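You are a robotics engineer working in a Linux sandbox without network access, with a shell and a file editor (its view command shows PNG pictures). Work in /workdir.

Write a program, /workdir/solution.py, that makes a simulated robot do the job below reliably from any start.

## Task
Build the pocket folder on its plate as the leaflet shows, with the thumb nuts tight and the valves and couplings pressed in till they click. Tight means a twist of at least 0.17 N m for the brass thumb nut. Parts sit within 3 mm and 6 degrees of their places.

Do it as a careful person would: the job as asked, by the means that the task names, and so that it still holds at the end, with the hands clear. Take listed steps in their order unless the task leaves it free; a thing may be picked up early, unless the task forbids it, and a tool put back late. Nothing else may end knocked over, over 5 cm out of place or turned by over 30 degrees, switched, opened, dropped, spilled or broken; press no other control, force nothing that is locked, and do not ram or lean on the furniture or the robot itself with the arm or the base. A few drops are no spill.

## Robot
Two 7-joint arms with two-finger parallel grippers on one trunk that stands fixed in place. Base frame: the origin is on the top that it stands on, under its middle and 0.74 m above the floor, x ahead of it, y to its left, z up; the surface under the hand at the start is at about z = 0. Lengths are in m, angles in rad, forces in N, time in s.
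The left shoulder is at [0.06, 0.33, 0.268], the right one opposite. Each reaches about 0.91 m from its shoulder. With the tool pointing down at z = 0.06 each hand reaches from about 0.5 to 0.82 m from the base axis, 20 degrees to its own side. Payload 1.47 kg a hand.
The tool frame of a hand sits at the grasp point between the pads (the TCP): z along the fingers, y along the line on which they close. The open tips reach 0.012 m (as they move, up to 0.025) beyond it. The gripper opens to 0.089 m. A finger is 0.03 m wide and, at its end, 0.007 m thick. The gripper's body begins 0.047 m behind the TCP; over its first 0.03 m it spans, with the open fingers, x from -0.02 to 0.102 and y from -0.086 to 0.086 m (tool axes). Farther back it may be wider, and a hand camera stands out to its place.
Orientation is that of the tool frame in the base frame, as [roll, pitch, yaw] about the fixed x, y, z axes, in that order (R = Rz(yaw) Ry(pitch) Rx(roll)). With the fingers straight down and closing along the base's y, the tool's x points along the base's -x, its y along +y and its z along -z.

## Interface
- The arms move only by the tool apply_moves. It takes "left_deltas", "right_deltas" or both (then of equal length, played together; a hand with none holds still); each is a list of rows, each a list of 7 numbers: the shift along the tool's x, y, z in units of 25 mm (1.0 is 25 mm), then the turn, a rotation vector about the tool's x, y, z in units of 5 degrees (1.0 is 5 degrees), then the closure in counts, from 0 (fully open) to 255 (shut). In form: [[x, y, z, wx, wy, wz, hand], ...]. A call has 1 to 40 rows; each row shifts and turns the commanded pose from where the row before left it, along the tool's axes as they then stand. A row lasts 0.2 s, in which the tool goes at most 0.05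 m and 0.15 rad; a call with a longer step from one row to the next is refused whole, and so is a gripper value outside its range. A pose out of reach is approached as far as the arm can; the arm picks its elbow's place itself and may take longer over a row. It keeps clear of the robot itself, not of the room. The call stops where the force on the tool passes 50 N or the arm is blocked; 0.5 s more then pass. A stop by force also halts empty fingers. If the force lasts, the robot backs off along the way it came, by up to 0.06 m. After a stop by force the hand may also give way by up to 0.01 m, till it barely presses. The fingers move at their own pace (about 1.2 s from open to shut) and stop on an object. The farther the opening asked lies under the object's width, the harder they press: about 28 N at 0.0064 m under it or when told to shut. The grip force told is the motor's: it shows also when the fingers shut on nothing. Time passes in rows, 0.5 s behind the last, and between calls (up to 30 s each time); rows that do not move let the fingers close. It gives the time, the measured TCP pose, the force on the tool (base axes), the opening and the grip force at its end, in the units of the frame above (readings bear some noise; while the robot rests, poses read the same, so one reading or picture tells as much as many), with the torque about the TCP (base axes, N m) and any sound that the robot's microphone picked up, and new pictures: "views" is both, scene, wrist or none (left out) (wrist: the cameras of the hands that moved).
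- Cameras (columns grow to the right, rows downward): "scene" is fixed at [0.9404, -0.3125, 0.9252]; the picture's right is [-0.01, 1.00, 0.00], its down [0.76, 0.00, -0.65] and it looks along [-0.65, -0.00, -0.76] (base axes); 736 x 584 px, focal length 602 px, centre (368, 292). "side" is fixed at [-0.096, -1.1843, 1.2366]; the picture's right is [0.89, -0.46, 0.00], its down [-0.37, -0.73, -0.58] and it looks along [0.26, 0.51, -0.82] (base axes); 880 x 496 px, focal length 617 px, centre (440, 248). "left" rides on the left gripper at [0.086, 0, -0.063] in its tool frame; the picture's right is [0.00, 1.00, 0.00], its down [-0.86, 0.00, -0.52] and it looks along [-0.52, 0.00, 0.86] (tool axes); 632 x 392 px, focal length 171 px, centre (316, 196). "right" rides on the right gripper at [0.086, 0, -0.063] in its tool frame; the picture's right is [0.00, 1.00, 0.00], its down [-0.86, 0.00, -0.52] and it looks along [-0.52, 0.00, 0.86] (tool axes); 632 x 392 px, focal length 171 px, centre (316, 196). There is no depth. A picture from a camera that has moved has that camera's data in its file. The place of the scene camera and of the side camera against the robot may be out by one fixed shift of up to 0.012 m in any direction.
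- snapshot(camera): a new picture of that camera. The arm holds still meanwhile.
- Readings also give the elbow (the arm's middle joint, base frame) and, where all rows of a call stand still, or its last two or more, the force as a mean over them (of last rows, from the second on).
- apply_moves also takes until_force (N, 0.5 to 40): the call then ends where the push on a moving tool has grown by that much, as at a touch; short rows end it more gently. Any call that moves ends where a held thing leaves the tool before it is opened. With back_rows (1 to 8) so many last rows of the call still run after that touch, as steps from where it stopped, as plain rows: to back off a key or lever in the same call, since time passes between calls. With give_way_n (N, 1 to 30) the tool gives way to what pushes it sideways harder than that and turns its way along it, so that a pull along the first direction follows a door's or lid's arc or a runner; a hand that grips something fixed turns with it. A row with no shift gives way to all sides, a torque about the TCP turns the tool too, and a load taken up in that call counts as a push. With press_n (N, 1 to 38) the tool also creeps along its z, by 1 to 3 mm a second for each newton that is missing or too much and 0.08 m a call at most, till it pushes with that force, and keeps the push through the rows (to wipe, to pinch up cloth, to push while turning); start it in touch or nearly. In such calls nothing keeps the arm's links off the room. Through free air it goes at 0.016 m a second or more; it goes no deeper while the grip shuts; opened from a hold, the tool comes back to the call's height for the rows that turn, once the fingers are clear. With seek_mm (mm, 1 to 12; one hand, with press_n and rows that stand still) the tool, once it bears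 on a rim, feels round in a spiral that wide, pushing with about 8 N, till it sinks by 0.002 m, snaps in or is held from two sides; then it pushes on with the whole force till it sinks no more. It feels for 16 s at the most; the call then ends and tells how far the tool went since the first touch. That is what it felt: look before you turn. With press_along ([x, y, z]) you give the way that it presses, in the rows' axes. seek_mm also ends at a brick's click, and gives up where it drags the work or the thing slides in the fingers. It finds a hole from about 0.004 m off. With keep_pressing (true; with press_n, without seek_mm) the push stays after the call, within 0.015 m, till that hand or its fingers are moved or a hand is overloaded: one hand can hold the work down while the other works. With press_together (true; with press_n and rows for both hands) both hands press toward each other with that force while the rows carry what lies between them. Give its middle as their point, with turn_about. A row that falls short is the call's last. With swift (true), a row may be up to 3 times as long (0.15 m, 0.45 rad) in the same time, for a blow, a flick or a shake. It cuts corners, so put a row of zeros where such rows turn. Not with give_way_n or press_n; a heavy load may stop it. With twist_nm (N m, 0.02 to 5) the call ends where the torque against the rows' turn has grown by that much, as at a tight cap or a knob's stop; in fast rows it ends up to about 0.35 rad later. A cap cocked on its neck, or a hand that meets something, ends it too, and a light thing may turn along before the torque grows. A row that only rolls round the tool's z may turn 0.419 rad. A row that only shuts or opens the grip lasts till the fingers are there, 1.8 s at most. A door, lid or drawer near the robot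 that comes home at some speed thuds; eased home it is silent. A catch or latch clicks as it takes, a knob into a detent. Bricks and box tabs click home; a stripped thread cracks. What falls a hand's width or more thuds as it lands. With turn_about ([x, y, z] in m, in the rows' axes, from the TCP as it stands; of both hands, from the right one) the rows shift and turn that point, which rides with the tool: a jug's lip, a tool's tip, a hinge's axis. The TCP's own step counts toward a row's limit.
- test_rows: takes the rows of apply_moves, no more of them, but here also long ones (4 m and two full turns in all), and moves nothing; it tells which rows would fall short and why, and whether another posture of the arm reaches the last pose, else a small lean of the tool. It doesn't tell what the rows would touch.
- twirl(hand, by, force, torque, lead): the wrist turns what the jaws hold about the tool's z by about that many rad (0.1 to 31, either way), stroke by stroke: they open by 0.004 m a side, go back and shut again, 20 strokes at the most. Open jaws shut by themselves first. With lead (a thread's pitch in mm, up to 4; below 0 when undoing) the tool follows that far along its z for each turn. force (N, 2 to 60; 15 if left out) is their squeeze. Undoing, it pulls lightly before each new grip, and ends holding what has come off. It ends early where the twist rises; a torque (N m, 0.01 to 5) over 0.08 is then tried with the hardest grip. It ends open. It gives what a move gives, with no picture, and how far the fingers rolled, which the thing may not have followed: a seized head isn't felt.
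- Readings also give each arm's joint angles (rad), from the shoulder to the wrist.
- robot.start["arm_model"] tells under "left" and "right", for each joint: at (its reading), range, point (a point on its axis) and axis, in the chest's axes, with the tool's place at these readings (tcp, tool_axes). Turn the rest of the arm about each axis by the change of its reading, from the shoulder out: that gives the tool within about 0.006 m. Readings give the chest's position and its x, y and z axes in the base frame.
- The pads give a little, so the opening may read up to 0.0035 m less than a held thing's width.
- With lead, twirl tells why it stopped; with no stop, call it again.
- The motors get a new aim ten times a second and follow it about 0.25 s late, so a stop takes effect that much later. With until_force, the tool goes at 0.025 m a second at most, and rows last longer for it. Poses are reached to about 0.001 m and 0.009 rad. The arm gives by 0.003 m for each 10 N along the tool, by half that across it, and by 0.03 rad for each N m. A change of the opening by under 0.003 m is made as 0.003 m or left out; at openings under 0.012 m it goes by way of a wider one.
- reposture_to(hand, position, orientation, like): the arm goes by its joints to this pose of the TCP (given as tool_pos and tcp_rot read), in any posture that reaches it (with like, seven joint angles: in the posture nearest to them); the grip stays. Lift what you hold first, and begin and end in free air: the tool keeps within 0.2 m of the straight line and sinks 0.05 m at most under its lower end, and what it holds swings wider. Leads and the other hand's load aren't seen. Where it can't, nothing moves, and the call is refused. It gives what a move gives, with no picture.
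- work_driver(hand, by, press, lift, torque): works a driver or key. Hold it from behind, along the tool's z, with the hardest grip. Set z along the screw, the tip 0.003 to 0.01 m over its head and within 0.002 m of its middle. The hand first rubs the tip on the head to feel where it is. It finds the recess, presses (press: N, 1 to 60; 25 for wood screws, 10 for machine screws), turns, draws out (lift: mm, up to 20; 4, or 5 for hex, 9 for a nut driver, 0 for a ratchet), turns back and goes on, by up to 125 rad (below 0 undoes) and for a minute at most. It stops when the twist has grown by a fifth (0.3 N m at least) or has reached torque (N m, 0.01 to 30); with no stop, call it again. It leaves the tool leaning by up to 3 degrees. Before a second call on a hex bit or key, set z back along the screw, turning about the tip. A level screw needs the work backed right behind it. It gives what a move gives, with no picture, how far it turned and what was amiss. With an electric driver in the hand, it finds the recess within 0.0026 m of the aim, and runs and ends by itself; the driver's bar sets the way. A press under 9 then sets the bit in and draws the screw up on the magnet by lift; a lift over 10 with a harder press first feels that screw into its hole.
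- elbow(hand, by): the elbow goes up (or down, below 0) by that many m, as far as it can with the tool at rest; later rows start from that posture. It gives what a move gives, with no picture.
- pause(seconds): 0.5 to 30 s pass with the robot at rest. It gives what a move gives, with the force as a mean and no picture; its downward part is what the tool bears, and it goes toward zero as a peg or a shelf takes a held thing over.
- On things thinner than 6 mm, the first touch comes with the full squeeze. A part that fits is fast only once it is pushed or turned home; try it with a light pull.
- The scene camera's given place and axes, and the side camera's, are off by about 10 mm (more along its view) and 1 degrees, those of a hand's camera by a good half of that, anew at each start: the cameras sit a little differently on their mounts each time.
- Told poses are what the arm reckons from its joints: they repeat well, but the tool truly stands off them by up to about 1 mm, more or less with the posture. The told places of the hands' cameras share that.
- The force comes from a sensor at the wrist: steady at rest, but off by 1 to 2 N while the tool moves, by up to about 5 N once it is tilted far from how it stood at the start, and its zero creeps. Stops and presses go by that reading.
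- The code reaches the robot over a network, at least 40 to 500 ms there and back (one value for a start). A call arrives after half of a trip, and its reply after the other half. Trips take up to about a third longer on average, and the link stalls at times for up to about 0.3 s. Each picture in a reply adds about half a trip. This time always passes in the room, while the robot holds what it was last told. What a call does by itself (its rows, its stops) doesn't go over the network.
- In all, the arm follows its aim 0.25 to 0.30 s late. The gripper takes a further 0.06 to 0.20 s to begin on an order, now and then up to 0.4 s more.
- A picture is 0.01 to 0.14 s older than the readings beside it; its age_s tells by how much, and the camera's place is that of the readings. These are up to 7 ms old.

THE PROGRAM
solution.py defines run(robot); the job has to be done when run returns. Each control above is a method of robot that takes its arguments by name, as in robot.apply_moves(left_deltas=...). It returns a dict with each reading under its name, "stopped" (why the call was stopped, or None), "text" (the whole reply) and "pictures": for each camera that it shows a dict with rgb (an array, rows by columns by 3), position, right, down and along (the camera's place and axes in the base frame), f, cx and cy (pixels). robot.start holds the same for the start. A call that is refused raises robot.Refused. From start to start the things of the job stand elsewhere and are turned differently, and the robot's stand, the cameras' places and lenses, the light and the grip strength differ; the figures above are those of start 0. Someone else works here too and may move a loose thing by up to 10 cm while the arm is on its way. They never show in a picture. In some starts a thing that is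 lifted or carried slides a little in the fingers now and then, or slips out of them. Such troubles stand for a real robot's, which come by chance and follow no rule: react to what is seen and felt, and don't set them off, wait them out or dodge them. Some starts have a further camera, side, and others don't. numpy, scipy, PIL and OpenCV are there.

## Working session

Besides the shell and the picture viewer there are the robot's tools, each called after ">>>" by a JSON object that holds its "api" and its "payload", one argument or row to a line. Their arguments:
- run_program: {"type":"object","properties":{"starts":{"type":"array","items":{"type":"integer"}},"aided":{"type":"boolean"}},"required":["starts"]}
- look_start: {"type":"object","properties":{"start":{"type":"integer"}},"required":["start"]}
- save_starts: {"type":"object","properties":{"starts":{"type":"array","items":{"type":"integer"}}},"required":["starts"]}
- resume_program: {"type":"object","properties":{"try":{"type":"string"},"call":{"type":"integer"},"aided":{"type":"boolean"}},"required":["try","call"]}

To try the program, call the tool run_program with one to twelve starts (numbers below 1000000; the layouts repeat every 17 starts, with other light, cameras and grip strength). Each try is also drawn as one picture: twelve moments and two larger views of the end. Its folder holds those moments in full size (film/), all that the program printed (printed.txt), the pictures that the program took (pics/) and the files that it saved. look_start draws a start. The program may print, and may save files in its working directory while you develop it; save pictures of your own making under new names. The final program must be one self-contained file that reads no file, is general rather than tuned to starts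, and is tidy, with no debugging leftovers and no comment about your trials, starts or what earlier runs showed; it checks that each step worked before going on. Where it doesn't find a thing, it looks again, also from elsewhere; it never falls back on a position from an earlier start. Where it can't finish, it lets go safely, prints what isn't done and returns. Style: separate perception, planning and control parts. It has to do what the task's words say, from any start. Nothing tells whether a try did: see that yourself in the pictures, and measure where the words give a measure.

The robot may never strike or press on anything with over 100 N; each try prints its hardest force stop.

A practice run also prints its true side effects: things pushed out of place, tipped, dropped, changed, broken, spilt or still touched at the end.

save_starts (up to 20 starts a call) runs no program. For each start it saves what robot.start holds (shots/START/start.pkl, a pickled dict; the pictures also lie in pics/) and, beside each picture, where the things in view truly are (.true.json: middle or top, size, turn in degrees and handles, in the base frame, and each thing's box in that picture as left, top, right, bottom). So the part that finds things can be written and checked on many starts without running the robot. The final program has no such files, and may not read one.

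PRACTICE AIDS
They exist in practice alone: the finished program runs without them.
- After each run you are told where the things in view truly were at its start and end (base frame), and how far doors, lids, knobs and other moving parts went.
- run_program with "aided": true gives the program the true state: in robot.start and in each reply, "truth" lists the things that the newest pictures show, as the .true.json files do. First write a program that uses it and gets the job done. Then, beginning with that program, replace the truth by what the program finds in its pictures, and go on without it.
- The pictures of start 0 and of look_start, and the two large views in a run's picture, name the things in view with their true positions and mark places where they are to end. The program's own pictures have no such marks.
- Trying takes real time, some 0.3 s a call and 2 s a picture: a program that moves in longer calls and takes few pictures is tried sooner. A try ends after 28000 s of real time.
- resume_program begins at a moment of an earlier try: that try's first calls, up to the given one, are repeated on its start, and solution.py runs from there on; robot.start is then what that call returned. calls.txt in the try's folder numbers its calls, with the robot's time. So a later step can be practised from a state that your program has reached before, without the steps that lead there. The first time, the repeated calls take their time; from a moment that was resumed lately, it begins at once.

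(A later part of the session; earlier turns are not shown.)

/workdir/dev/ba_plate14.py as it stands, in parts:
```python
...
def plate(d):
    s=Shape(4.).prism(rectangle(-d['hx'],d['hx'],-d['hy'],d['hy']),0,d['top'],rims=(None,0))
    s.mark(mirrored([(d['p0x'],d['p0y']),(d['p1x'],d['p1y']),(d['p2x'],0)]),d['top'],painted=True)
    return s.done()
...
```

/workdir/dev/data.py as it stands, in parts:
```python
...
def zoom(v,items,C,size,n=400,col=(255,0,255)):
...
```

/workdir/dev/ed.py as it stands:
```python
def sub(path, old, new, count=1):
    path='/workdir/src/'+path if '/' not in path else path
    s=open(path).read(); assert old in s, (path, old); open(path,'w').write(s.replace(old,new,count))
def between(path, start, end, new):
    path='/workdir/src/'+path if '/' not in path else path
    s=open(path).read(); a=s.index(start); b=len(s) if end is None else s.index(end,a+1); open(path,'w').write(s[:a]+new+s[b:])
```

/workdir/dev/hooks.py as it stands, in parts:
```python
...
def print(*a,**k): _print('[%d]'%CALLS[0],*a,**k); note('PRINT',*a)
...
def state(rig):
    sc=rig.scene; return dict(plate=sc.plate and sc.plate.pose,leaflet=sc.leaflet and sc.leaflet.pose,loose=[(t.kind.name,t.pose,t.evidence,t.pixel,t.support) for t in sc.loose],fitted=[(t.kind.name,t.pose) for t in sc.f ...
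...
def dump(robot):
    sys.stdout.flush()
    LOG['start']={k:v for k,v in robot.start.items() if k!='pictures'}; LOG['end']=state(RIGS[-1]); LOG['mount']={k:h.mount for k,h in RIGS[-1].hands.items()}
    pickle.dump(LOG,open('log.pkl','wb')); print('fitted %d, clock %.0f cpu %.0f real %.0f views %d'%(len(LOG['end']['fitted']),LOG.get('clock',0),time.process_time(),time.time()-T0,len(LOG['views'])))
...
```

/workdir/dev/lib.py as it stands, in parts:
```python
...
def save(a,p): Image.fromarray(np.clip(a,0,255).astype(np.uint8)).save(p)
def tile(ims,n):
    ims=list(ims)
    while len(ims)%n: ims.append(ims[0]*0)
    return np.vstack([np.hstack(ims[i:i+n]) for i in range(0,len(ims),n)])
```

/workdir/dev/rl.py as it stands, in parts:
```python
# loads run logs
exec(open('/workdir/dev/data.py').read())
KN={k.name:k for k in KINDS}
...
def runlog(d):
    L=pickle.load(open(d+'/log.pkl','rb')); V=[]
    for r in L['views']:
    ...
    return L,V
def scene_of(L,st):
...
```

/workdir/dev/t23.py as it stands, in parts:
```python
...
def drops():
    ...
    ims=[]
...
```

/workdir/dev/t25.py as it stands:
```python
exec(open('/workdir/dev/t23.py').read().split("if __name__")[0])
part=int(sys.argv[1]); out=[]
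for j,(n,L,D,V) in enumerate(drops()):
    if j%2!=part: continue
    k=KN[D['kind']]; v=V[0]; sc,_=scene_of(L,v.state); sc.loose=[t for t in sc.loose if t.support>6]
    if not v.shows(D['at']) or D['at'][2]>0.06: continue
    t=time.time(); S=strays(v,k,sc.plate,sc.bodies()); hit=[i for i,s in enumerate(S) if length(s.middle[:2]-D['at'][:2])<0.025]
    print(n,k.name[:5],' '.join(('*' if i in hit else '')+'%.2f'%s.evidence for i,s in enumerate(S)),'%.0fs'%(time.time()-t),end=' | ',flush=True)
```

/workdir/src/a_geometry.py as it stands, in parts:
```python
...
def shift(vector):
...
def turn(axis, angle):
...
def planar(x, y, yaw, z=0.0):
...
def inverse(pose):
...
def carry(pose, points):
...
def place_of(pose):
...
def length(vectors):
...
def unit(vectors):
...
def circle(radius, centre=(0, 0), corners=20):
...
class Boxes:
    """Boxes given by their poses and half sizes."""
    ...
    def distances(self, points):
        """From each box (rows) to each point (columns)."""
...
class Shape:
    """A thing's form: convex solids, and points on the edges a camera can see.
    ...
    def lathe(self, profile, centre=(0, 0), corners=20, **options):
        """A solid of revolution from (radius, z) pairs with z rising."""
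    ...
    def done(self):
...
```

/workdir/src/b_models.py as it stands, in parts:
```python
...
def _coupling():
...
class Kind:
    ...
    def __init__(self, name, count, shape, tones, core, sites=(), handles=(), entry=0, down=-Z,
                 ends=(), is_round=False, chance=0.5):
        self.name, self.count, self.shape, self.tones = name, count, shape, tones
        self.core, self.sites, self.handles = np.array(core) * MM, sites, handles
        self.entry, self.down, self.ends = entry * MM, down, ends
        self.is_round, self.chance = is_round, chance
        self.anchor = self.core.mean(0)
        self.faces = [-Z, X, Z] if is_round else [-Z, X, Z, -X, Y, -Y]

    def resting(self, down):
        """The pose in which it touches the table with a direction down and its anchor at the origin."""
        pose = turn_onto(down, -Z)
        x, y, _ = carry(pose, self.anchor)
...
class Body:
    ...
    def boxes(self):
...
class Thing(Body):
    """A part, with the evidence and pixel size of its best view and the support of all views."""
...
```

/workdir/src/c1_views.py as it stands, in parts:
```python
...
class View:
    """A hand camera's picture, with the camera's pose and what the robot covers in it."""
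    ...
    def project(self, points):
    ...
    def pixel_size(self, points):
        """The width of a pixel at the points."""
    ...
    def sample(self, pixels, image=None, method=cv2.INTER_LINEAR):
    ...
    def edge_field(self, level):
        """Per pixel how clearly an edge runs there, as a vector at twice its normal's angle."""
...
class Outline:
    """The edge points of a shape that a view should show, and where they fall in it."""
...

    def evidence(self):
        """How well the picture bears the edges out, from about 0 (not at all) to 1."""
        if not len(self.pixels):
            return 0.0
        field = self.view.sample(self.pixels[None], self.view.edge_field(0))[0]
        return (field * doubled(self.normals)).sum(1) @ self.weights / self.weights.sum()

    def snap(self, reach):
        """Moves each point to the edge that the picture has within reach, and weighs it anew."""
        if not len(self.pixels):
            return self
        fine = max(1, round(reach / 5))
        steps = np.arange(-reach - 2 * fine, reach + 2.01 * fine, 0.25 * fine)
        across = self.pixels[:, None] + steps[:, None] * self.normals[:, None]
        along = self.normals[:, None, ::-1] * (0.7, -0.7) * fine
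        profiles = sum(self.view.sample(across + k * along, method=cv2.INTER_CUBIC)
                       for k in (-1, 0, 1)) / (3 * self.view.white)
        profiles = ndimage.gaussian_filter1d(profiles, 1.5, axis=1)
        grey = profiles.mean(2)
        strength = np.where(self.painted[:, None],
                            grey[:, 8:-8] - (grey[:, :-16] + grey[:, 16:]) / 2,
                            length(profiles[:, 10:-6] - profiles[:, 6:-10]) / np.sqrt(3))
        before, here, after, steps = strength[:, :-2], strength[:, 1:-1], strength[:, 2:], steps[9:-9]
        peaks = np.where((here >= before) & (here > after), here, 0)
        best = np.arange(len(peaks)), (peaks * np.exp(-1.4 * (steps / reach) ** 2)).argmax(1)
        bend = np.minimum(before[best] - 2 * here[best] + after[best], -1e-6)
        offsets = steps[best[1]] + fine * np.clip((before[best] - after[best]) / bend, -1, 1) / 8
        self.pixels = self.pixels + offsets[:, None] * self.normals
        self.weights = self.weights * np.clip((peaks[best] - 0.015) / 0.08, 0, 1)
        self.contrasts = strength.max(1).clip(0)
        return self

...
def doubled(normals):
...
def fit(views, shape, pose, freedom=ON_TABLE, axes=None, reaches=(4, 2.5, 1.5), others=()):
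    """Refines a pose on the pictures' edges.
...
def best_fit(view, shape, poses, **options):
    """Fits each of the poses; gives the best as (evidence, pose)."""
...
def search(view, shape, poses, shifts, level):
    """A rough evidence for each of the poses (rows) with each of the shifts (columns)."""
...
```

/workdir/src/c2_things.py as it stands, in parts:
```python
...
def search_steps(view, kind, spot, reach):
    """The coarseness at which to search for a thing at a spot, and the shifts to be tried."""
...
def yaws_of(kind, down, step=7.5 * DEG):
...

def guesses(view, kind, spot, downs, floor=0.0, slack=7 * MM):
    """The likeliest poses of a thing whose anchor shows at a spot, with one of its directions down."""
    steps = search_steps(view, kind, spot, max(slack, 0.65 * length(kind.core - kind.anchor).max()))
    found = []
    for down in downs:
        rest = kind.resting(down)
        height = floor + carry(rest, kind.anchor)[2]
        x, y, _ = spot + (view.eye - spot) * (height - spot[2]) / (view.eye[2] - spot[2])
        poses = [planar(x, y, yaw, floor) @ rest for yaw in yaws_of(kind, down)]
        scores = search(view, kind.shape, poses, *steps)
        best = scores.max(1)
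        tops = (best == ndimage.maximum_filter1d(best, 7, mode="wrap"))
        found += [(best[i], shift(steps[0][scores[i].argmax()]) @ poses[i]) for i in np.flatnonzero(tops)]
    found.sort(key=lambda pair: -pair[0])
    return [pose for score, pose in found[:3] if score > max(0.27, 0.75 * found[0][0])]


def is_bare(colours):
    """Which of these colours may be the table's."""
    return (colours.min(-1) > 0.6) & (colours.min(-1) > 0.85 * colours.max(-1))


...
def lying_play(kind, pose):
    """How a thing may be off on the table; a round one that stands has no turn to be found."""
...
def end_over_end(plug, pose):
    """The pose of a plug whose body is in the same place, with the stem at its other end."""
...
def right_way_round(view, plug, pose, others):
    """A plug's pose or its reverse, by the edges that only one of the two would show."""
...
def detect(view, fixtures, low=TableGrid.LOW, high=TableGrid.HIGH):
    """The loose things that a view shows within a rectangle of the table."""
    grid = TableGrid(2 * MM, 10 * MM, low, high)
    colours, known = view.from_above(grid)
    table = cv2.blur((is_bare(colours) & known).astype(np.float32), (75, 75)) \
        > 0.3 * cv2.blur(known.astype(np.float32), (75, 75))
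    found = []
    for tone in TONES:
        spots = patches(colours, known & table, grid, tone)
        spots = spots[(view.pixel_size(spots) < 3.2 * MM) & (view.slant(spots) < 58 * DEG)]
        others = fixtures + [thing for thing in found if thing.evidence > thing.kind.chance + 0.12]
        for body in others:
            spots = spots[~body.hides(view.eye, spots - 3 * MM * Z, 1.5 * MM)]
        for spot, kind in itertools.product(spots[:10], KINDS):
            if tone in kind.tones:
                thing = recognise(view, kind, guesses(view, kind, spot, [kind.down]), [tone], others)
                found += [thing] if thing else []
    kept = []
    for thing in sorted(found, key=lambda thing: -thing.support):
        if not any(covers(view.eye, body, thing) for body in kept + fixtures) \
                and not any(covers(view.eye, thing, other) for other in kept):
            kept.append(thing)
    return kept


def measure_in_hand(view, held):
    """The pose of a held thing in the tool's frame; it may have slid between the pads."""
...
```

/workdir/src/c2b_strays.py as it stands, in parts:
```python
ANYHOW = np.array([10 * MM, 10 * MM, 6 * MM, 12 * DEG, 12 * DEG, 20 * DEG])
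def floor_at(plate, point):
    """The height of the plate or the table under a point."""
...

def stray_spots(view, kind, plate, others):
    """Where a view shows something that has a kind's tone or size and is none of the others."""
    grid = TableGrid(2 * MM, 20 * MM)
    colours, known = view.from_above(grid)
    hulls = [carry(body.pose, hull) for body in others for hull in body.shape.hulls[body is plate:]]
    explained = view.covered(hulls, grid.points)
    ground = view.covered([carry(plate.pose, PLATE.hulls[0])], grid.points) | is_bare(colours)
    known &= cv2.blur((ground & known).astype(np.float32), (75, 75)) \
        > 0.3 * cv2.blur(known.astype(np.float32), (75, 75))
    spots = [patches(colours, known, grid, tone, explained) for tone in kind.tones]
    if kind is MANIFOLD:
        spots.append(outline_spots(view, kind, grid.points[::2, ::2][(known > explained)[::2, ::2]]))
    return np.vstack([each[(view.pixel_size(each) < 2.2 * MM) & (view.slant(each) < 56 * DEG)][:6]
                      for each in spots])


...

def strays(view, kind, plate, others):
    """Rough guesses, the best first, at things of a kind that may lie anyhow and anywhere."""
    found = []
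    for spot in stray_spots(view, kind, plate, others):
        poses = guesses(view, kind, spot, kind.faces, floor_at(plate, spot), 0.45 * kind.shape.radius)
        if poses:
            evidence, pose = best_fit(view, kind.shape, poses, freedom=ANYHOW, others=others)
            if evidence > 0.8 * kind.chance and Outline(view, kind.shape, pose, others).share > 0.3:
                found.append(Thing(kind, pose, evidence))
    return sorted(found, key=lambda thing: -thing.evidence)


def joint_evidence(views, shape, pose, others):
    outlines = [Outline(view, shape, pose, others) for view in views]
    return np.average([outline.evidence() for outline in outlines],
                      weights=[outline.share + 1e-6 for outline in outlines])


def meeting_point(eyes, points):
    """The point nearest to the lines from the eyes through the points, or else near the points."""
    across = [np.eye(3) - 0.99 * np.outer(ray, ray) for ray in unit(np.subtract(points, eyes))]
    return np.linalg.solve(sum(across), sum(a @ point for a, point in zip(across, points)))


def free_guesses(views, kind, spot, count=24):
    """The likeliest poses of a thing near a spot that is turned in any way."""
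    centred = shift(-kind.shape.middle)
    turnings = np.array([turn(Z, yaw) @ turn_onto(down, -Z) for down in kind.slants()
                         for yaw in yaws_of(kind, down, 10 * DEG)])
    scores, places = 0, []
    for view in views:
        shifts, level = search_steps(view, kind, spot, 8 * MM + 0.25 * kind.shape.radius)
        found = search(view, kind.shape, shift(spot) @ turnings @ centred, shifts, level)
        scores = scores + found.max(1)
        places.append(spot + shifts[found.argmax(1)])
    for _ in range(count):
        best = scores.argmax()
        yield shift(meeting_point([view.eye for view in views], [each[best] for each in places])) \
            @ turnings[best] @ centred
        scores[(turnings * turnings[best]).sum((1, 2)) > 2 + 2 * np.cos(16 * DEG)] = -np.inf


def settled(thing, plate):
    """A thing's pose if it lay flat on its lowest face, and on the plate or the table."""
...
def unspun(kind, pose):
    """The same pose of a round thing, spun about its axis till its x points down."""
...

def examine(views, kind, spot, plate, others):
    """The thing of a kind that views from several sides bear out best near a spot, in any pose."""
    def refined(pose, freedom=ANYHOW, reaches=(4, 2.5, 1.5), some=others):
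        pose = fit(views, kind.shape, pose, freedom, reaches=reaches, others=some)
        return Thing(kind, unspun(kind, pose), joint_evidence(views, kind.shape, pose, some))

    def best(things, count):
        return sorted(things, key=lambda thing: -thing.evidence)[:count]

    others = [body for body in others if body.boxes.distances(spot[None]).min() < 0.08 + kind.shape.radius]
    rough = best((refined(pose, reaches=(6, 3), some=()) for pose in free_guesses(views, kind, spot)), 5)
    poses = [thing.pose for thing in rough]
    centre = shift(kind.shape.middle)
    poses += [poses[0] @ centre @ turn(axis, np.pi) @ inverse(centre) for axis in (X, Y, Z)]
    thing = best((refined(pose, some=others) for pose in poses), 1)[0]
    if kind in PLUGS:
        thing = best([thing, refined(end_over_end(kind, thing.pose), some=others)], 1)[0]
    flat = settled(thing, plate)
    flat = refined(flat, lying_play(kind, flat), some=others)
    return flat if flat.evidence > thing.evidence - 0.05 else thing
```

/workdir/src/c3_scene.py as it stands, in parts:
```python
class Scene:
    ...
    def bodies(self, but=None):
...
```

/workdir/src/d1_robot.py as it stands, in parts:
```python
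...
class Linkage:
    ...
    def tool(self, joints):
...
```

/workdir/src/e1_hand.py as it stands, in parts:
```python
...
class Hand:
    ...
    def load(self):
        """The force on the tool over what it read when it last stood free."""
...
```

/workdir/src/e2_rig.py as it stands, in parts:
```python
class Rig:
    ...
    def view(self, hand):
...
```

View /workdir/pics/a.png

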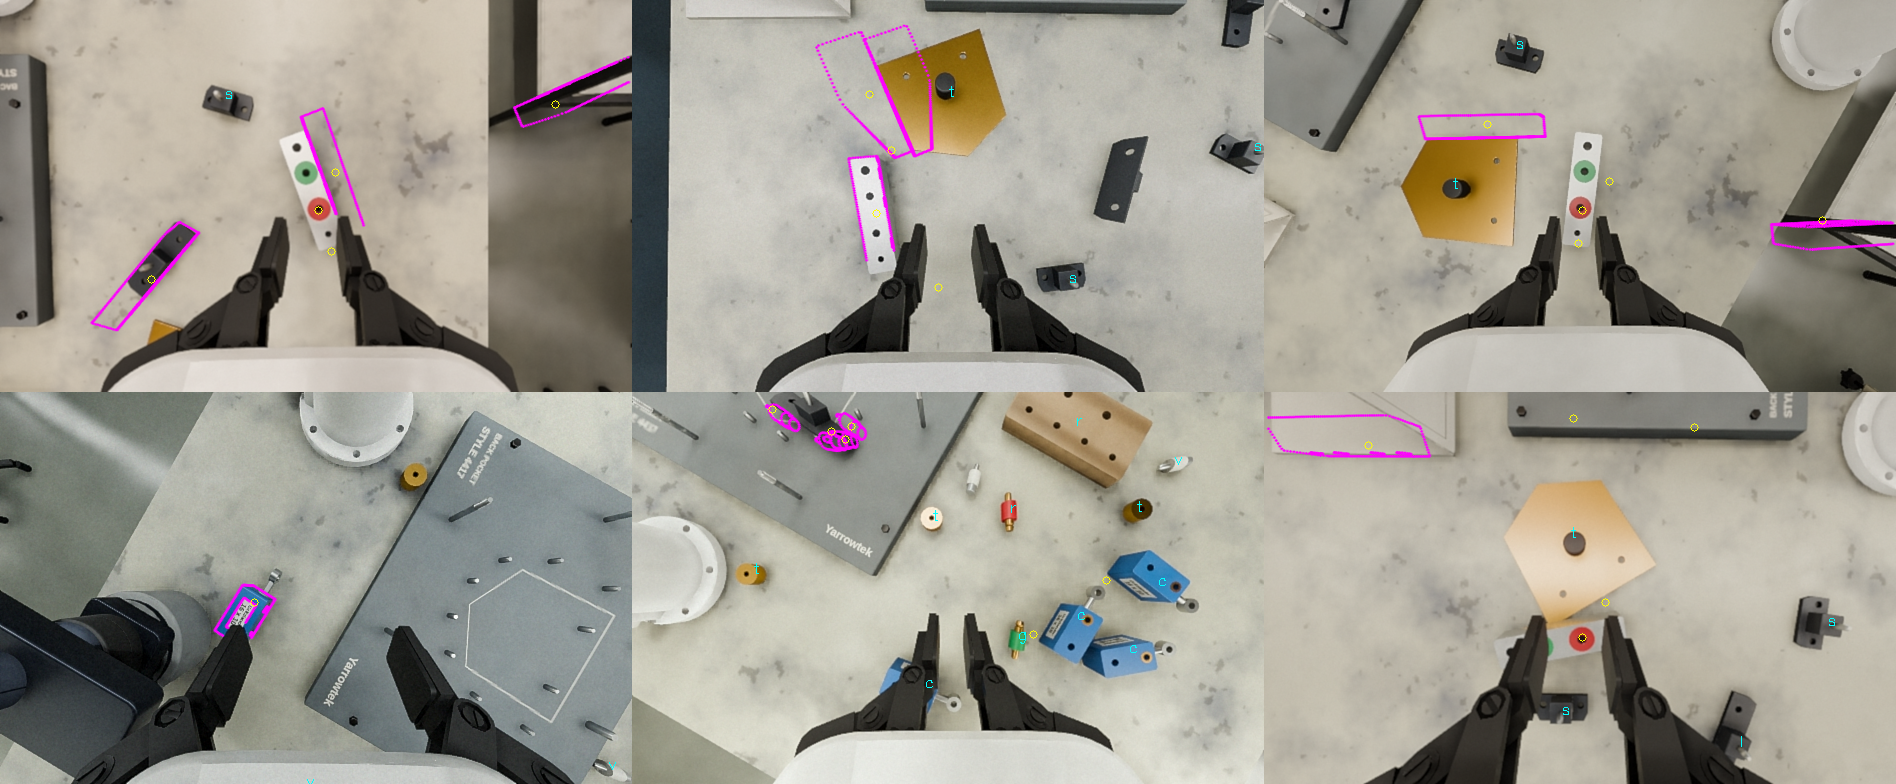

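```bash
cd /workdir; python - <<'E'
exec(open('dev/ed.py').read())
between('c1_views.py','    def evidence(self):','    def snap(','''    def evidence(self, part=slice(None)):
        """How well the picture bears the edges out, from about 0 (not at all) to 1."""
        pixels, weights = self.pixels[part], self.weights[part]
        if not len(pixels):
            return 0.0
        field = self.view.sample(pixels[None], self.view.edge_field(0))[0]
        return (field * doubled(self.normals[part])).sum(1) @ weights / weights.sum()

    def weakest_half(self):
        """The evidence for the half of the edges that is borne out least."""
        if len(self.pixels) < 8:
            return 0.0
        across = ((self.pixels - self.pixels.mean(0)) * self.normals).sum(1, keepdims=True) * self.normals
        return min(self.evidence(across @ way > 0) for way in circle(1, corners=8))

''')
between('c2_things.py','def guesses(','def is_bare','''def guesses(view, kind, spot, down, floor=0.0, slack=7 * MM):
    """The likeliest poses of a thing whose anchor shows at a spot, with one of its directions down."""
    shifts, level = search_steps(view, kind, spot, max(slack, 0.65 * length(kind.core - kind.anchor).max()))
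    rest = kind.resting(down)
    height = floor + carry(rest, kind.anchor)[2]
    x, y, _ = spot + (view.eye - spot) * (height - spot[2]) / (view.eye[2] - spot[2])
    poses = [planar(x, y, yaw, floor) @ rest for yaw in yaws_of(kind, down)]
    scores = search(view, kind.shape, poses, shifts, level)
    best = scores.max(1)
    tops = np.flatnonzero((best == ndimage.maximum_filter1d(best, 7, mode="wrap"))
                          & (best > max(0.27, 0.75 * best.max())))
    return [shift(shifts[scores[i].argmax()]) @ poses[i] for i in tops[np.argsort(-best[tops])][:3]]


''')
sub('c2_things.py','guesses(view, kind, spot, [kind.down])','guesses(view, kind, spot, kind.down)')
between('c2b_strays.py','def strays(','def joint_evidence','''def strays(view, kind, plate, others):
    """Rough guesses, the best first, at things of a kind that may lie anyhow and anywhere."""
    found = []
    for spot, down in itertools.product(stray_spots(view, kind, plate, others), kind.likely_faces):
        near = nearby(others, kind, spot)
        for pose in guesses(view, kind, spot, down, floor_at(plate, spot), 0.45 * kind.shape.radius)[:2]:
            pose = fit([view], kind.shape, pose, ANYHOW)
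            outline = Outline(view, kind.shape, pose, near)
            evidence = (outline.evidence() + outline.weakest_half()) / 2
            if evidence > 0.7 * kind.chance and outline.share > 0.3:
                found.append(Thing(kind, pose, evidence))
    kept = []
    for thing in sorted(found, key=lambda thing: -thing.evidence):
        if all(length(thing.middle - other.middle) > 0.6 * kind.shape.radius for other in kept):
            kept.append(thing)
    return kept


''')
sub('c2b_strays.py','def stray_spots','''def nearby(bodies, kind, spot):
    return [body for body in bodies if body.boxes.distances(spot[None]).min() < 0.06 + kind.shape.radius]


def stray_spots''')
sub('c2b_strays.py','[body for body in others if body.boxes.distances(spot[None]).min() < 0.08 + kind.shape.radius]','nearby(others, kind, spot)')
sub('c2b_strays.py','DEG)][:6]','DEG)][:10]')
sub('b_models.py','''        self.faces = [-Z, X, Z] if is_round else [-Z, X, Z, -X, Y, -Y]
''','''        self.faces = [-Z, X, Z] if is_round else [-Z, X, Z, -X, Y, -Y]
        self.likely_faces = [face for face in self.faces
                             if np.ptp(shape.corners @ face) < 0.8 * np.ptp(shape.corners, axis=0).max()
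                             or kind_is_squat(shape)]
''')
sub('b_models.py','''
                             if np.ptp(shape.corners @ face) < 0.8 * np.ptp(shape.corners, axis=0).max()
                             or kind_is_squat(shape)]''',''' if np.ptp(shape.corners @ face) < 32 * MM]''')
E
export OMP_NUM_THREADS=1; (python dev/t25.py 0 > /tmp/o0 2>&1 & python dev/t25.py 1 > /tmp/o1 2>&1; wait); cat /tmp/o0 /tmp/o1 | tr '|' '\n' | sed 's/^ //; s/ 0\./ ./g; s/\*0\./*./g' | sort -k2,2 -k1,1 | tr '\n' '|'
cat > dev/t27.py <<'E'
exec(open('/workdir/dev/t23.py').read().split("if __name__")[0])
ims=[]
for j,(n,L,D,V) in enumerate(drops()):
    if len(V)<3 or D['at'][2]>0.06: continue
    k=KN[D['kind']]; sc,_=scene_of(L,V[0].state); sc.loose=[t for t in sc.loose if t.support>6]
    t=time.time(); T=examine(V[1:],k,D['at']+(0.006,-0.005,0.004),sc.plate,sc.bodies())
    print(n,k.name,len(V)-1,'ev %.2f lean %.0f floor %.1f'%(T.evidence,T.lean/DEG,T.floor/MM),D['truth']['tilt'],D['truth']['foot_top_z'],'%.0fs'%(time.time()-t))
    ims.append(zoom(V[1],[(k.shape,T.pose)],D['at'],2.4*k.shape.radius,260))
save(tile(ims,6),'/workdir/pics/a.png')
E
echo; python dev/t27.py
```

```text
54.0 cylin *.80 .62 1s |54.6 cylin *.84 .55 1s |55.4 cylin *.71 .58 1s |56.0 cylin .73 *.70 .69 .67 1s |56.5 cylin *.84 .71 .58 1s |58.0 cylin *.81 .61 1s |59.0 cylin .70 *.62 1s |59.6 cylin *.61 .47 1s |61.0 cylin *.78 .61 1s |61.7 cylin .81 *.78 .67 .59 1s |63.6 cylin *.76 .63 1s |66.0 cylin *.80 .51 0s |66.7 cylin *.81 .54 0s |55.7 green *.22 0s |58.7 green  0s |61.10 green  0s |63.9 green *.35 0s |66.8 green *.44 .30 0s |55.0 long  *.61 2s |56.1 long  *.72 1s |58.1 long  .72 0s |61.1 long  .72 *.59 2s |63.0 long  *.67 2s |66.1 long  *.47 .36 1s |54.3 manif *.95 .55 .46 2s |55.2 manif *.94 *.64 2s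 |56.2 manif *.94 .45 2s |59.2 manif *.91 .51 2s |63.2 manif *.94 .49 .47 2s |66.3 manif *.78 .39 2s |56.4 red c *.53 0s |58.5 red c .41 0s |59.5 red c *.58 0s |61.6 red c *.44 0s |63.5 red c *.33 0s |66.6 red c  0s |54.4 short *.65 .56 2s |54.8 short *.67 2s |55.6 short *.82 .77 *.75 .47 1s |56.3 short *.61 .42 2s |56.6 short *.84 *.76 0s |59.7 short *.77 .44 1s |61.4 short .70 .39 1s |61.9 short .68 .61 .50 .36 1s |63.3 short *.83 *.54 1s |63.8 short .65 *.62 .55 1s |66.4 short *.64 1s |54.9 templ *.88 1s |56.7 templ *.93 1s |54.7 thumb .54 *.48 1s |55.1 thumb *.82 *.43 .41 0s |55.5 thumb *.79 .49 0s |58.6 thumb  1s |61.8 thumb .84 .50 .48 .37 1s |63.7 thumb *.58 .53 .42 .35 1s |66.2 thumb *.75 .51 .50 *.50 .48 .39 .39 .36 1s |54.5 valve *.44 .28 *.26 0s |55.3 valve *.50 .27 .24 0s |58.4 valve .54 .44 .35 .30 .28 .22 0s |59.4 valve *.56 0s |63.4 valve *.50 .43 .43 .42 .28 .25 0s |66.5 valve *.67 .31 .24 0s |
54.4 short bar 3 ev 0.68 lean 0 floor 13.9 0 [0.014, 0.041] 10s
54.6 cylinder 3 ev 0.85 lean 180 floor -0.4 180 [0.0, 0.03] 5s
54.8 short bar 3 ev 0.61 lean 0 floor 13.9 0 [0.014, 0.041] 9s
56.1 long bar 3 ev 0.82 lean 179 floor -9.5 0 [0.014, 0.041] 6s
58.0 cylinder 3 ev 0.85 lean 179 floor 13.2 180 [0.014, 0.044] 5s
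59.6 cylinder 2 ev 0.70 lean 90 floor 13.6 90 [0.014, 0.044] 4s
61.0 cylinder 3 ev 0.81 lean 0 floor 13.6 0 [0.014, 0.044] 6s
63.0 long bar 3 ev 0.69 lean 21 floor 14.4 22 [0.014, 0.05] 6s
63.6 cylinder 3 ev 0.82 lean 0 floor -1.3 0 [0.0, 0.03] 6s
66.1 long bar 3 ev 0.68 lean 150 floor -2.2 25 [0.014, 0.05] 7s
66.7 cylinder 3 ev 0.83 lean 0 floor -0.7 0 [0.0, 0.03] 5s
```

View /workdir/pics/a.png

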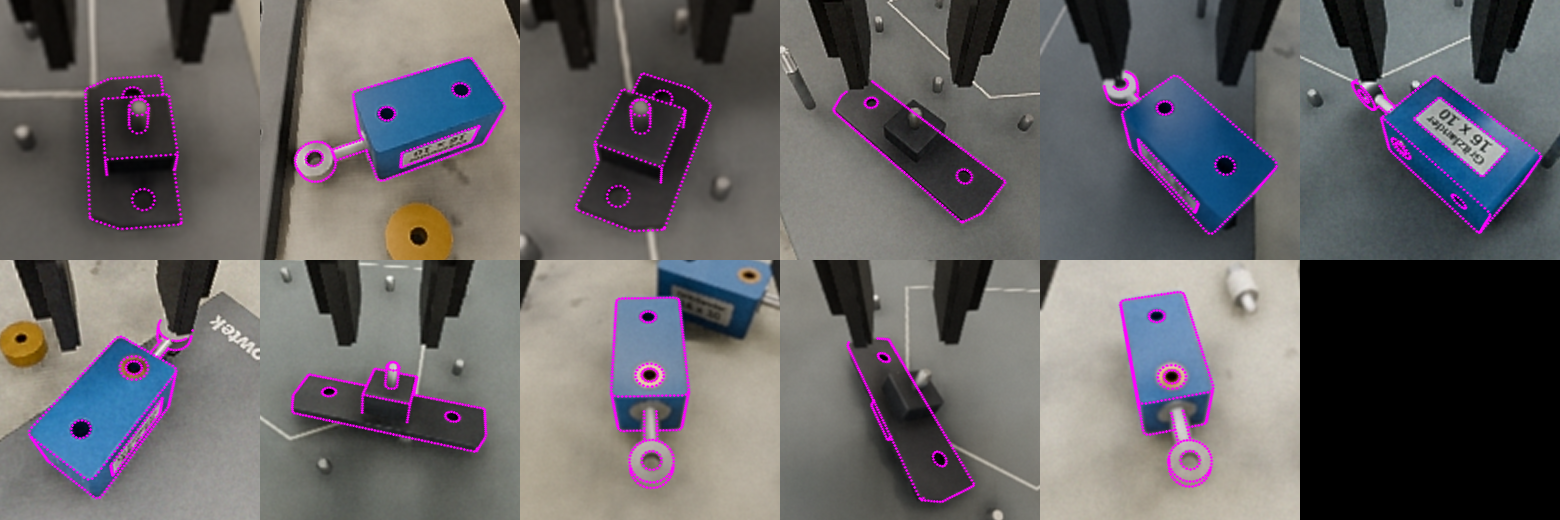

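```bash
cd /workdir; python - <<'E'
exec(open('dev/ed.py').read())
between('c2b_strays.py','def joint_evidence','def meeting_point','''def borne_out(views, kind, pose, others):
    """A thing at a pose, with the evidence and the support that the views give it together."""
    outlines = [Outline(view, kind.shape, pose, others) for view in views]
    weights = np.array([outline.weights.sum() + 1e-6 for outline in outlines])
    evidence = np.average([outline.evidence() for outline in outlines], weights=weights)
    return Thing(kind, pose, evidence, min(view.pixel_size(place_of(pose)) for view in views),
                 weights.sum() * (evidence - 0.7 * kind.chance))


def is_sunk(shape, pose, plate, depth):
    """Whether a shape would reach so deep into the table or the plate."""
    corners = carry(pose, shape.corners) + depth * Z
    beyond = Boxes(plate.pose[None] @ PLATE.boxes.poses[:1], PLATE.boxes.halves[:1] - (depth, depth, 0))
    return corners[:, 2].min() < 0 or beyond.distances(corners).min() == 0


''')
sub('c2b_strays.py','def free_guesses(views, kind, spot, count=24)','def free_guesses(views, kind, spot)')
sub('c2b_strays.py','''    """The likeliest poses of a thing near a spot that is turned in any way."""''','''    """Poses of a thing near a spot that is turned in any way, the likeliest first."""''')
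sub('c2b_strays.py','''    for _ in range(count):
        best = scores''','''    while scores.max() > 0:
        best = scores''')
between('c2b_strays.py','def examine',None,'''def examine(views, kind, spot, plate, others):
    """The thing of a kind that views from several sides bear out best near a spot, or None."""
    def refined(pose, freedom=ANYHOW, reaches=(4, 2.5, 1.5), near=nearby(others, kind, spot)):
        return borne_out(views, kind, unspun(kind, fit(views, kind.shape, pose, freedom, reaches=reaches,
                                                       others=near)), near)

    def best(things):
        return sorted((thing for thing in things if not is_sunk(kind.shape, thing.pose, plate, 4 * MM)),
                      key=lambda thing: -thing.support)

    poses = (pose for pose in free_guesses(views, kind, spot) if not is_sunk(kind.shape, pose, plate, 8 * MM))
    rough = best(refined(pose, reaches=(6, 3), near=()) for pose in itertools.islice(poses, 24))
    poses = [thing.pose for thing in rough[:5]]
    centre = shift(kind.shape.middle * (1, 1, 0) + kind.anchor * (0, 0, 1) if kind in PLUGS else kind.shape.middle)
    poses += [pose @ centre @ turn(axis, np.pi) @ inverse(centre) for pose in poses[:1] for axis in (X, Y, Z)]
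    for thing in best(map(refined, poses))[:1]:
        flat = settled(thing, plate)
        flat = refined(flat, lying_play(kind, flat))
        return flat if flat.support > 0.9 * thing.support else thing
    return None
''')
sub('c2b_strays.py','''shift(kind.shape.middle * (1, 1, 0) + kind.anchor * (0, 0, 1) if kind in PLUGS else kind.shape.middle)''','''shift(kind.anchor * Z if kind in PLUGS else kind.shape.middle)''')
sub('c2b_strays.py','beyond = Boxes','slab = Boxes'); sub('c2b_strays.py','or beyond.dist','or slab.dist')
E
cat > dev/t28.py <<'E'
exec(open('/workdir/dev/rl.py').read())
ims=[]; S=[]
for d in sorted(glob.glob('/workdir/runs/02[13589]_*')):
    if not os.path.exists(d+'/log.pkl') or 'coupling' not in open(d+'/log.txt').read(): continue
    L,V=runlog(d); last=None
    for i,v in enumerate(V):
        if v.held and 'coupling' in v.held[0] and not (V[i-1].held):
            k=KN[v.held[0]]; e0,p0=measure_in_hand(v,Thing(k,v.held[1])); e1,p1=measure_in_hand(v,Thing(k,end_over_end(k,v.held[1])))
            u=V[i-1]; T=[t[1] for t in u.state['loose'] if t[0]==k.name][0]
            print(d[-11:],v.call,'%.2f %.2f'%(e0,e1),end=' | ')
            if e1>e0: T=end_over_end(k,T)
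            for w in V[:i]:
                if w.pixel_size(T[:3,3])<1.3*MM and Outline(w,k.shape,T).share>0.9:
                    e,P=best_fit(w,k.shape,[T])
                    if e>0.3 and length(P[:3,3]-T[:3,3])<3*MM: S.append((d[-11:],w.raw if hasattr(w,'raw') else w,k.name,P))
            ims.append(zoom(v,[],carry(v.tool@v.held[1],(0,0,0.008)),0.06,120))
for s in S: s[1]._fields={}; s[1].colours=s[1].colours.astype(np.uint8)
pickle.dump([(a,w.__dict__,k,P) for a,w,k,P in S],open('/workdir/data/couplings.pkl','wb')); print(len(S))
save(tile(ims,12),'/workdir/pics/a.png')
E
export OMP_NUM_THREADS=1; python dev/t27.py | grep bar > /tmp/o0 & python dev/t28.py; wait; cat /tmp/o0; python dev/t28.py >/dev/null
```

```text
023_start45 310 0.52 0.34 | 023_start45 330 0.49 0.21 | 025_start43 698 0.27 0.50 | 025_start43 721 0.39 0.22 | 025_start43 949 0.52 0.49 | 025_start43 973 0.34 0.27 | 025_start44 349 0.64 0.41 | 025_start44 372 0.38 0.27 | 025_start44 411 0.49 0.49 | 025_start44 434 0.20 0.29 | 025_start45 488 0.54 0.28 | 025_start45 510 0.51 0.15 | 025_start45 735 0.53 0.27 | 025_start45 760 0.51 0.27 | 025_start47 448 0.43 0.39 | 025_start47 469 0.47 0.25 | 025_start47 492 0.45 0.28 | 025_start47 708 0.48 0.50 | 025_start47 731 0.25 0.51 | 025_start48 409 0.29 0.37 | 025_start48 431 0.43 0.18 | 025_start48 648 0.32 0.11 | 025_start48 688 0.49 0.30 | 029_start36 263 0.45 0.36 | 029_start36 310 0.59 0.33 | 029_start36 339 0.36 0.28 | 029_start43 307 0.27 0.08 | 029_start43 330 0.39 0.23 | 029_start43 386 0.34 0.29 | 029_start43 409 0.33 0.19 | 029_start44 226 0.61 0.39 | 029_start44 251 0.25 0.50 | 029_start45 194 0.50 0.26 | 029_start45 217 0.49 0.28 | 029_start45 271 0.50 0.53 | 029_start45 293 0.54 0.15 | 029_start46 251 0.43 0.44 | 029_start46 289 0.54 0.19 | 029_start48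 263 0.55 0.25 | 029_start48 288 0.24 0.55 | 029_start53 248 0.37 0.25 | 029_start53 310 0.56 0.32 | 029_start53 339 0.50 0.25 | 210
54.4 short bar 3 ev 0.68 lean 0 floor 13.9 0 [0.014, 0.041] 10s
54.8 short bar 3 ev 0.61 lean 0 floor 13.9 0 [0.014, 0.041] 9s
56.1 long bar 3 ev 0.77 lean 0 floor 14.3 0 [0.014, 0.041] 6s
63.0 long bar 3 ev 0.69 lean 21 floor 14.4 22 [0.014, 0.05] 6s
66.1 long bar 3 ev 0.66 lean 24 floor 14.1 25 [0.014, 0.05] 7s
```

View /workdir/pics/a.png

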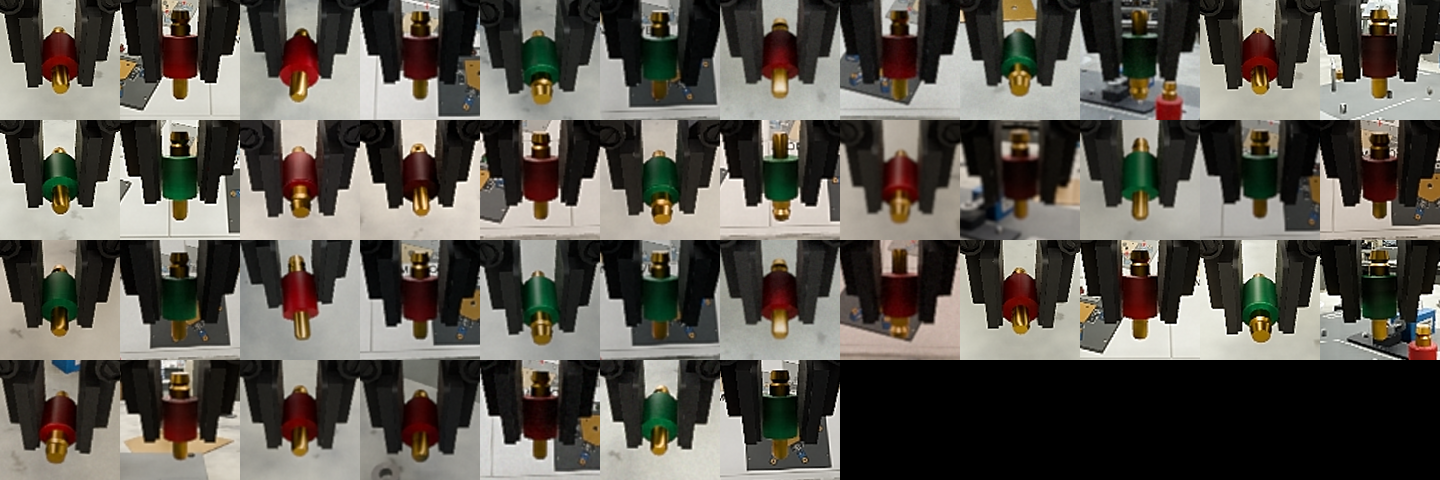

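```bash
cd /workdir; sed -i 's/if e>0.3 and length/if abs(e1-e0)>0.1 and e>0.2 and length/' dev/t28.py; python dev/t28.py >/dev/null; cat > dev/t29.py <<'E'
exec(open('/workdir/dev/rl.py').read())
R=[]; ims=[]
for a,d,n,P in pickle.load(open('/workdir/data/couplings.pkl','rb')):
    v=View.__new__(View); v.__dict__.update(d); v.colours=v.colours.astype(np.float32); k=KN[n]
    Q=fit([v],k.shape,end_over_end(k,P)); e=[Outline(v,k.shape,T).evidence() for T in (P,Q)]
    R.append([v.pixel_size(P[:3,3])/MM,e[0],e[0]-e[1],right_way_round(v,k,P,[])[:3,2]@P[:3,2],right_way_round(v,k,Q,[])[:3,2]@P[:3,2]])
    if R[-1][0]<0.8:
        g=np.arange(-14,34,0.2)*MM; h=np.arange(-10,10,.2)*MM; r=unit(np.cross(Z,carry(inverse(P),v.eye)))
        im=np.clip(v.sample(v.project(carry(P,g[None,:,None]*Z+h[:,None,None]*r))[0],method=cv2.INTER_CUBIC),0,255).astype(np.uint8).copy(); cv2.putText(im,'%.2f %.2f'%tuple(e),(2,12),0,0.4,(255,0,255),1); ims.append(im)
R=np.array(R)
for lo,hi in ((0,.8),(.8,1),(1,1.3)):
    m=(R[:,0]>lo)&(R[:,0]<=hi); print(lo,hi,m.sum(),'wrong: ev',(R[m,2]<=0).sum(),'rwr',(R[m,3:]<=0).sum(0),np.percentile(R[m,1],[0,5,25,50,75]))
save(tile(ims[:42],7),'/workdir/pics/a.png')
E
python dev/t29.py
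```

```text
0 0.8 45 wrong: ev 3 rwr [14 14] [0.2199 0.3596 0.4611 0.5116 0.5835]
0.8 1 50 wrong: ev 4 rwr [6 6] [0.3472 0.3696 0.483  0.5395 0.5684]
1 1.3 47 wrong: ev 11 rwr [26 27] [0.2807 0.355  0.4115 0.4645 0.5208]
```

View /workdir/pics/a.png

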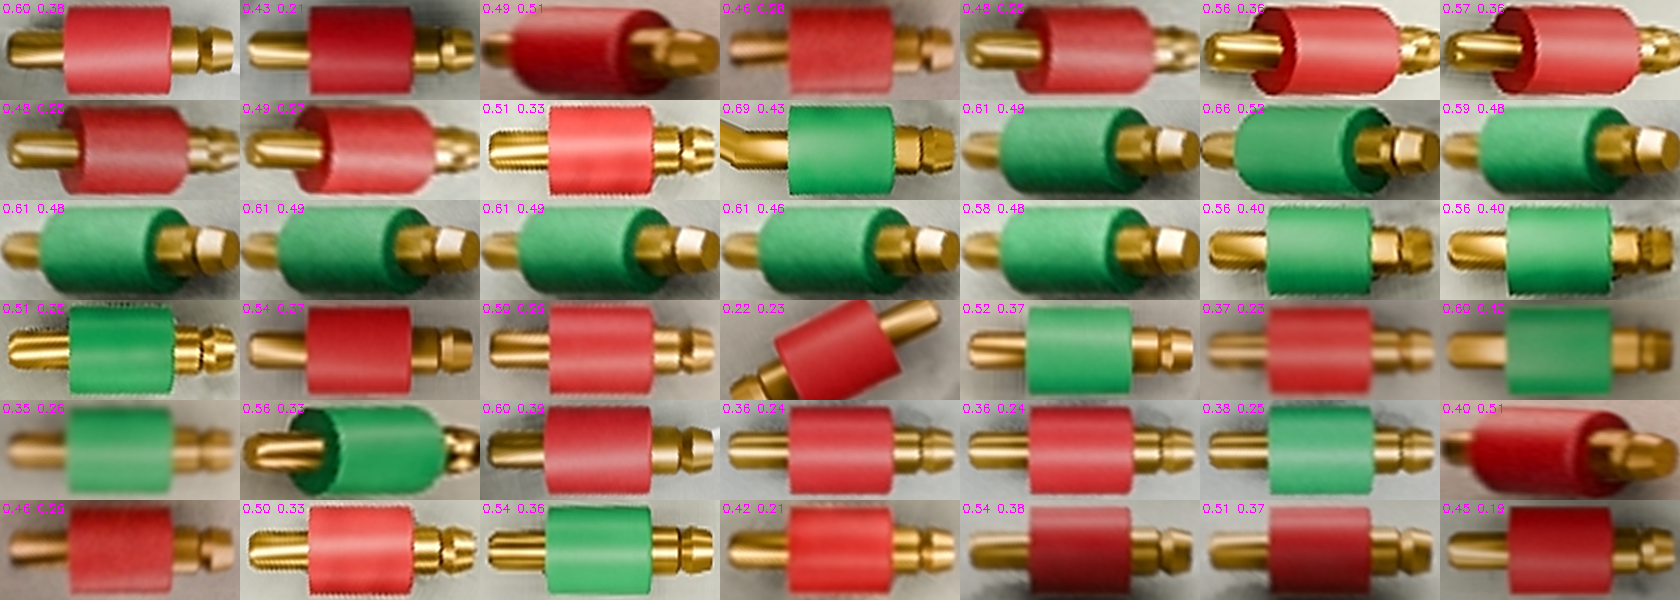

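```bash
cd /workdir; cat > dev/t30.py <<'E'
exec(open('/workdir/dev/rl.py').read())
D=[]
for a,d,n,P in pickle.load(open('/workdir/data/couplings.pkl','rb')):
    v=View.__new__(View); v.__dict__.update(d)
    if v.pixel_size(P[:3,3])<0.9*MM: v.colours=v.colours.astype(np.float32); D.append((v,P))
D=D[::2]
def model(R=8.7,H=19.8,rs=3.75,ls=11,rn=4.7,g0=25,g1=26.3,rg=3.7,g2=28,top=32,rt=3.9,w0=0.5,w1=0.5,wb=0.3):
    s=Shape(1.2); n=dict(corners=16)
    s.lathe([(rs-.85,-ls),(rs,1-ls)],rims=(0,None),**n).lathe([(rs,1-ls),(rs,0)],rims=(None,None),**n)
    s.lathe([(R,0),(R,H)],corners=24,rims=(wb,wb))
    s.lathe([(rn,H),(rn,g0)],rims=(None,w0 or None),**n).lathe([(rn,g0),(rg,g1)],rims=(None,w1 or None),**n).lathe([(rg,g1),(rn,g2)],rims=(None,None),**n).lathe([(rn,g2),(rt,top)],rims=(None,0),**n)
    return s.done()
def score(p,both=False):
    s=model(**p); E=[]
    for v,P in D:
        e=Outline(v,s,fit([v],s,P,reaches=(2,1.5))).evidence()
        E.append((e,e-Outline(v,s,fit([v],s,end_over_end(RED_COUPLING,P),reaches=(2,1.5))).evidence()) if both else e)
    return np.percentile(E,[5,15,50],axis=0).T.round(2) if both else np.mean(E)
p=dict(R=8.7,H=19.8,rs=3.75,ls=11,rn=4.7,g0=25,g1=26.3,rg=3.7,g2=28,top=32,rt=3.9); best=score(p); print(len(D),best,score(p,1))
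for it in range(2):
  for k in p:
    for d in (1,-1):
        while 1:
            q={**p,k:round(p[k]+d*(0.15 if k[0] in 'Rr' else 0.3),2)}; s=score(q)
            if s>best+2e-4: p,best=q,s
            else: break
print(p,best,score(p,1))
for w in (dict(w0=0),dict(w1=0),dict(w0=0,w1=0),dict(wb=1)): print(w,score({**p,**w},1))
E
OMP_NUM_THREADS=1 python dev/t30.py
```

```text
34 0.603786057498094 [[0.47 0.52 0.63]
 [0.03 0.08 0.11]]
{'R': 8.7, 'H': 19.8, 'rs': 3.9, 'ls': 12.5, 'rn': 4.85, 'g0': 25.3, 'g1': 24.5, 'rg': 4.6, 'g2': 28.3, 'top': 32.6, 'rt': 4.05} 0.6629223342794859 [[0.58 0.62 0.68]
 [0.03 0.06 0.1 ]]
{'w0': 0} [[0.64 0.68 0.74]
 [0.03 0.04 0.06]]
{'w1': 0} [[0.58 0.62 0.68]
 [0.03 0.06 0.1 ]]
{'w0': 0, 'w1': 0} [[0.64 0.68 0.74]
 [0.03 0.04 0.06]]
{'wb': 1} [[0.58 0.62 0.69]
 [0.03 0.05 0.09]]
```

```bash
cd /workdir; python - <<'E'
exec(open('dev/ed.py').read())
between('b_models.py','def _coupling','def _manifold','''def _coupling():
    shape = Shape(1.2).lathe([(8.7, 0), (8.7, 19.8)], corners=24, rims=(0.3, 0.3))
    profile = [(3, -12.2), (3.85, -11.2), (3.85, 0), (4.8, 19.8), (4.8, 25.2), (3.9, 26.3), (4.8, 28),
               (4, 32.4)]
    for i, rims in ((0, (0, None)), (1, (None, None)), (3, (None, 0.5)), (4, (None, 0.5)),
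                    (5, (None, None)), (6, (None, 0))):
        shape.lathe(profile[i:i + 2], corners=16, rims=rims)
    return shape.done()


''')
E
OMP_NUM_THREADS=1 python dev/t29.py; grep -h -E "# (_lower|_find_hole|push|_plan)" runs/029_*/log.txt | awk '/_plan/{k=($3=="RELAY")?"":$3} k~/valve|red|green/ && !/_plan/ {if($2=="_lower") printf " L%s",$4; else if($2=="push") printf " P%s%s",substr($3,1,1),$5; else {s=$0; gsub(/[\[\]]/," ",s); split(s,a," "); printf " H%s%s",substr($3,1,1),a[7]}} /_plan/ && k~/valve|red|green/ {printf "\n%s",k}'
```

```text
0 0.8 45 wrong: ev 3 rwr [3 4] [0.2107 0.5178 0.6002 0.659  0.6867]
0.8 1 50 wrong: ev 3 rwr [10 11] [0.4794 0.5593 0.6051 0.6485 0.6736]
1 1.3 47 wrong: ev 7 rwr [17 22] [0.4083 0.4708 0.5265 0.5958 0.6387]

valve L7.0 HT7. PT-0.8
red L12.1 PF4.9 L11.9 PF4.9 L8.0 HT8. PT-0.6
green L8.7 HT8.7 PF-2.7 PT2.2
valve L7.9 HT7.9 PF-2.3 PT3.6
red L9.5 HT9.5 PF-3.5 PT-0.6
green L8.9 HT8.9 PF-3.3 PT-0.8
valve L7.8 HT7.8 PT-2.4
red L11.6 PF4.3 L8.9 HT8.9 PF6.4 PF10.0 PF9.7 PF9.6 PF10.6 PF9.8
valve L7.6 HT7.6 PT-3.7
red L9.3 HT9.3 PF-2.4 PT-0.3
green L7.5 HT7.5 PT-1.8
valve L6.3 HT6.3 PT-0.4
red L10.0 PF2.5 L10.2 PF2.7 L10.0 PF2.5 HT9.9 PF-2.4
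valve L8.5 HT8.5 PF-2.3 PT-1.0
valve L7.7 HT7.7 PT-1.6
valve L7.8 HT7.8 PF-2.1 PT-0.6
red L8.5 HT8.5 PF-3.3 PT-1.1
green L8.5 HT8.5 PT-1.4
```

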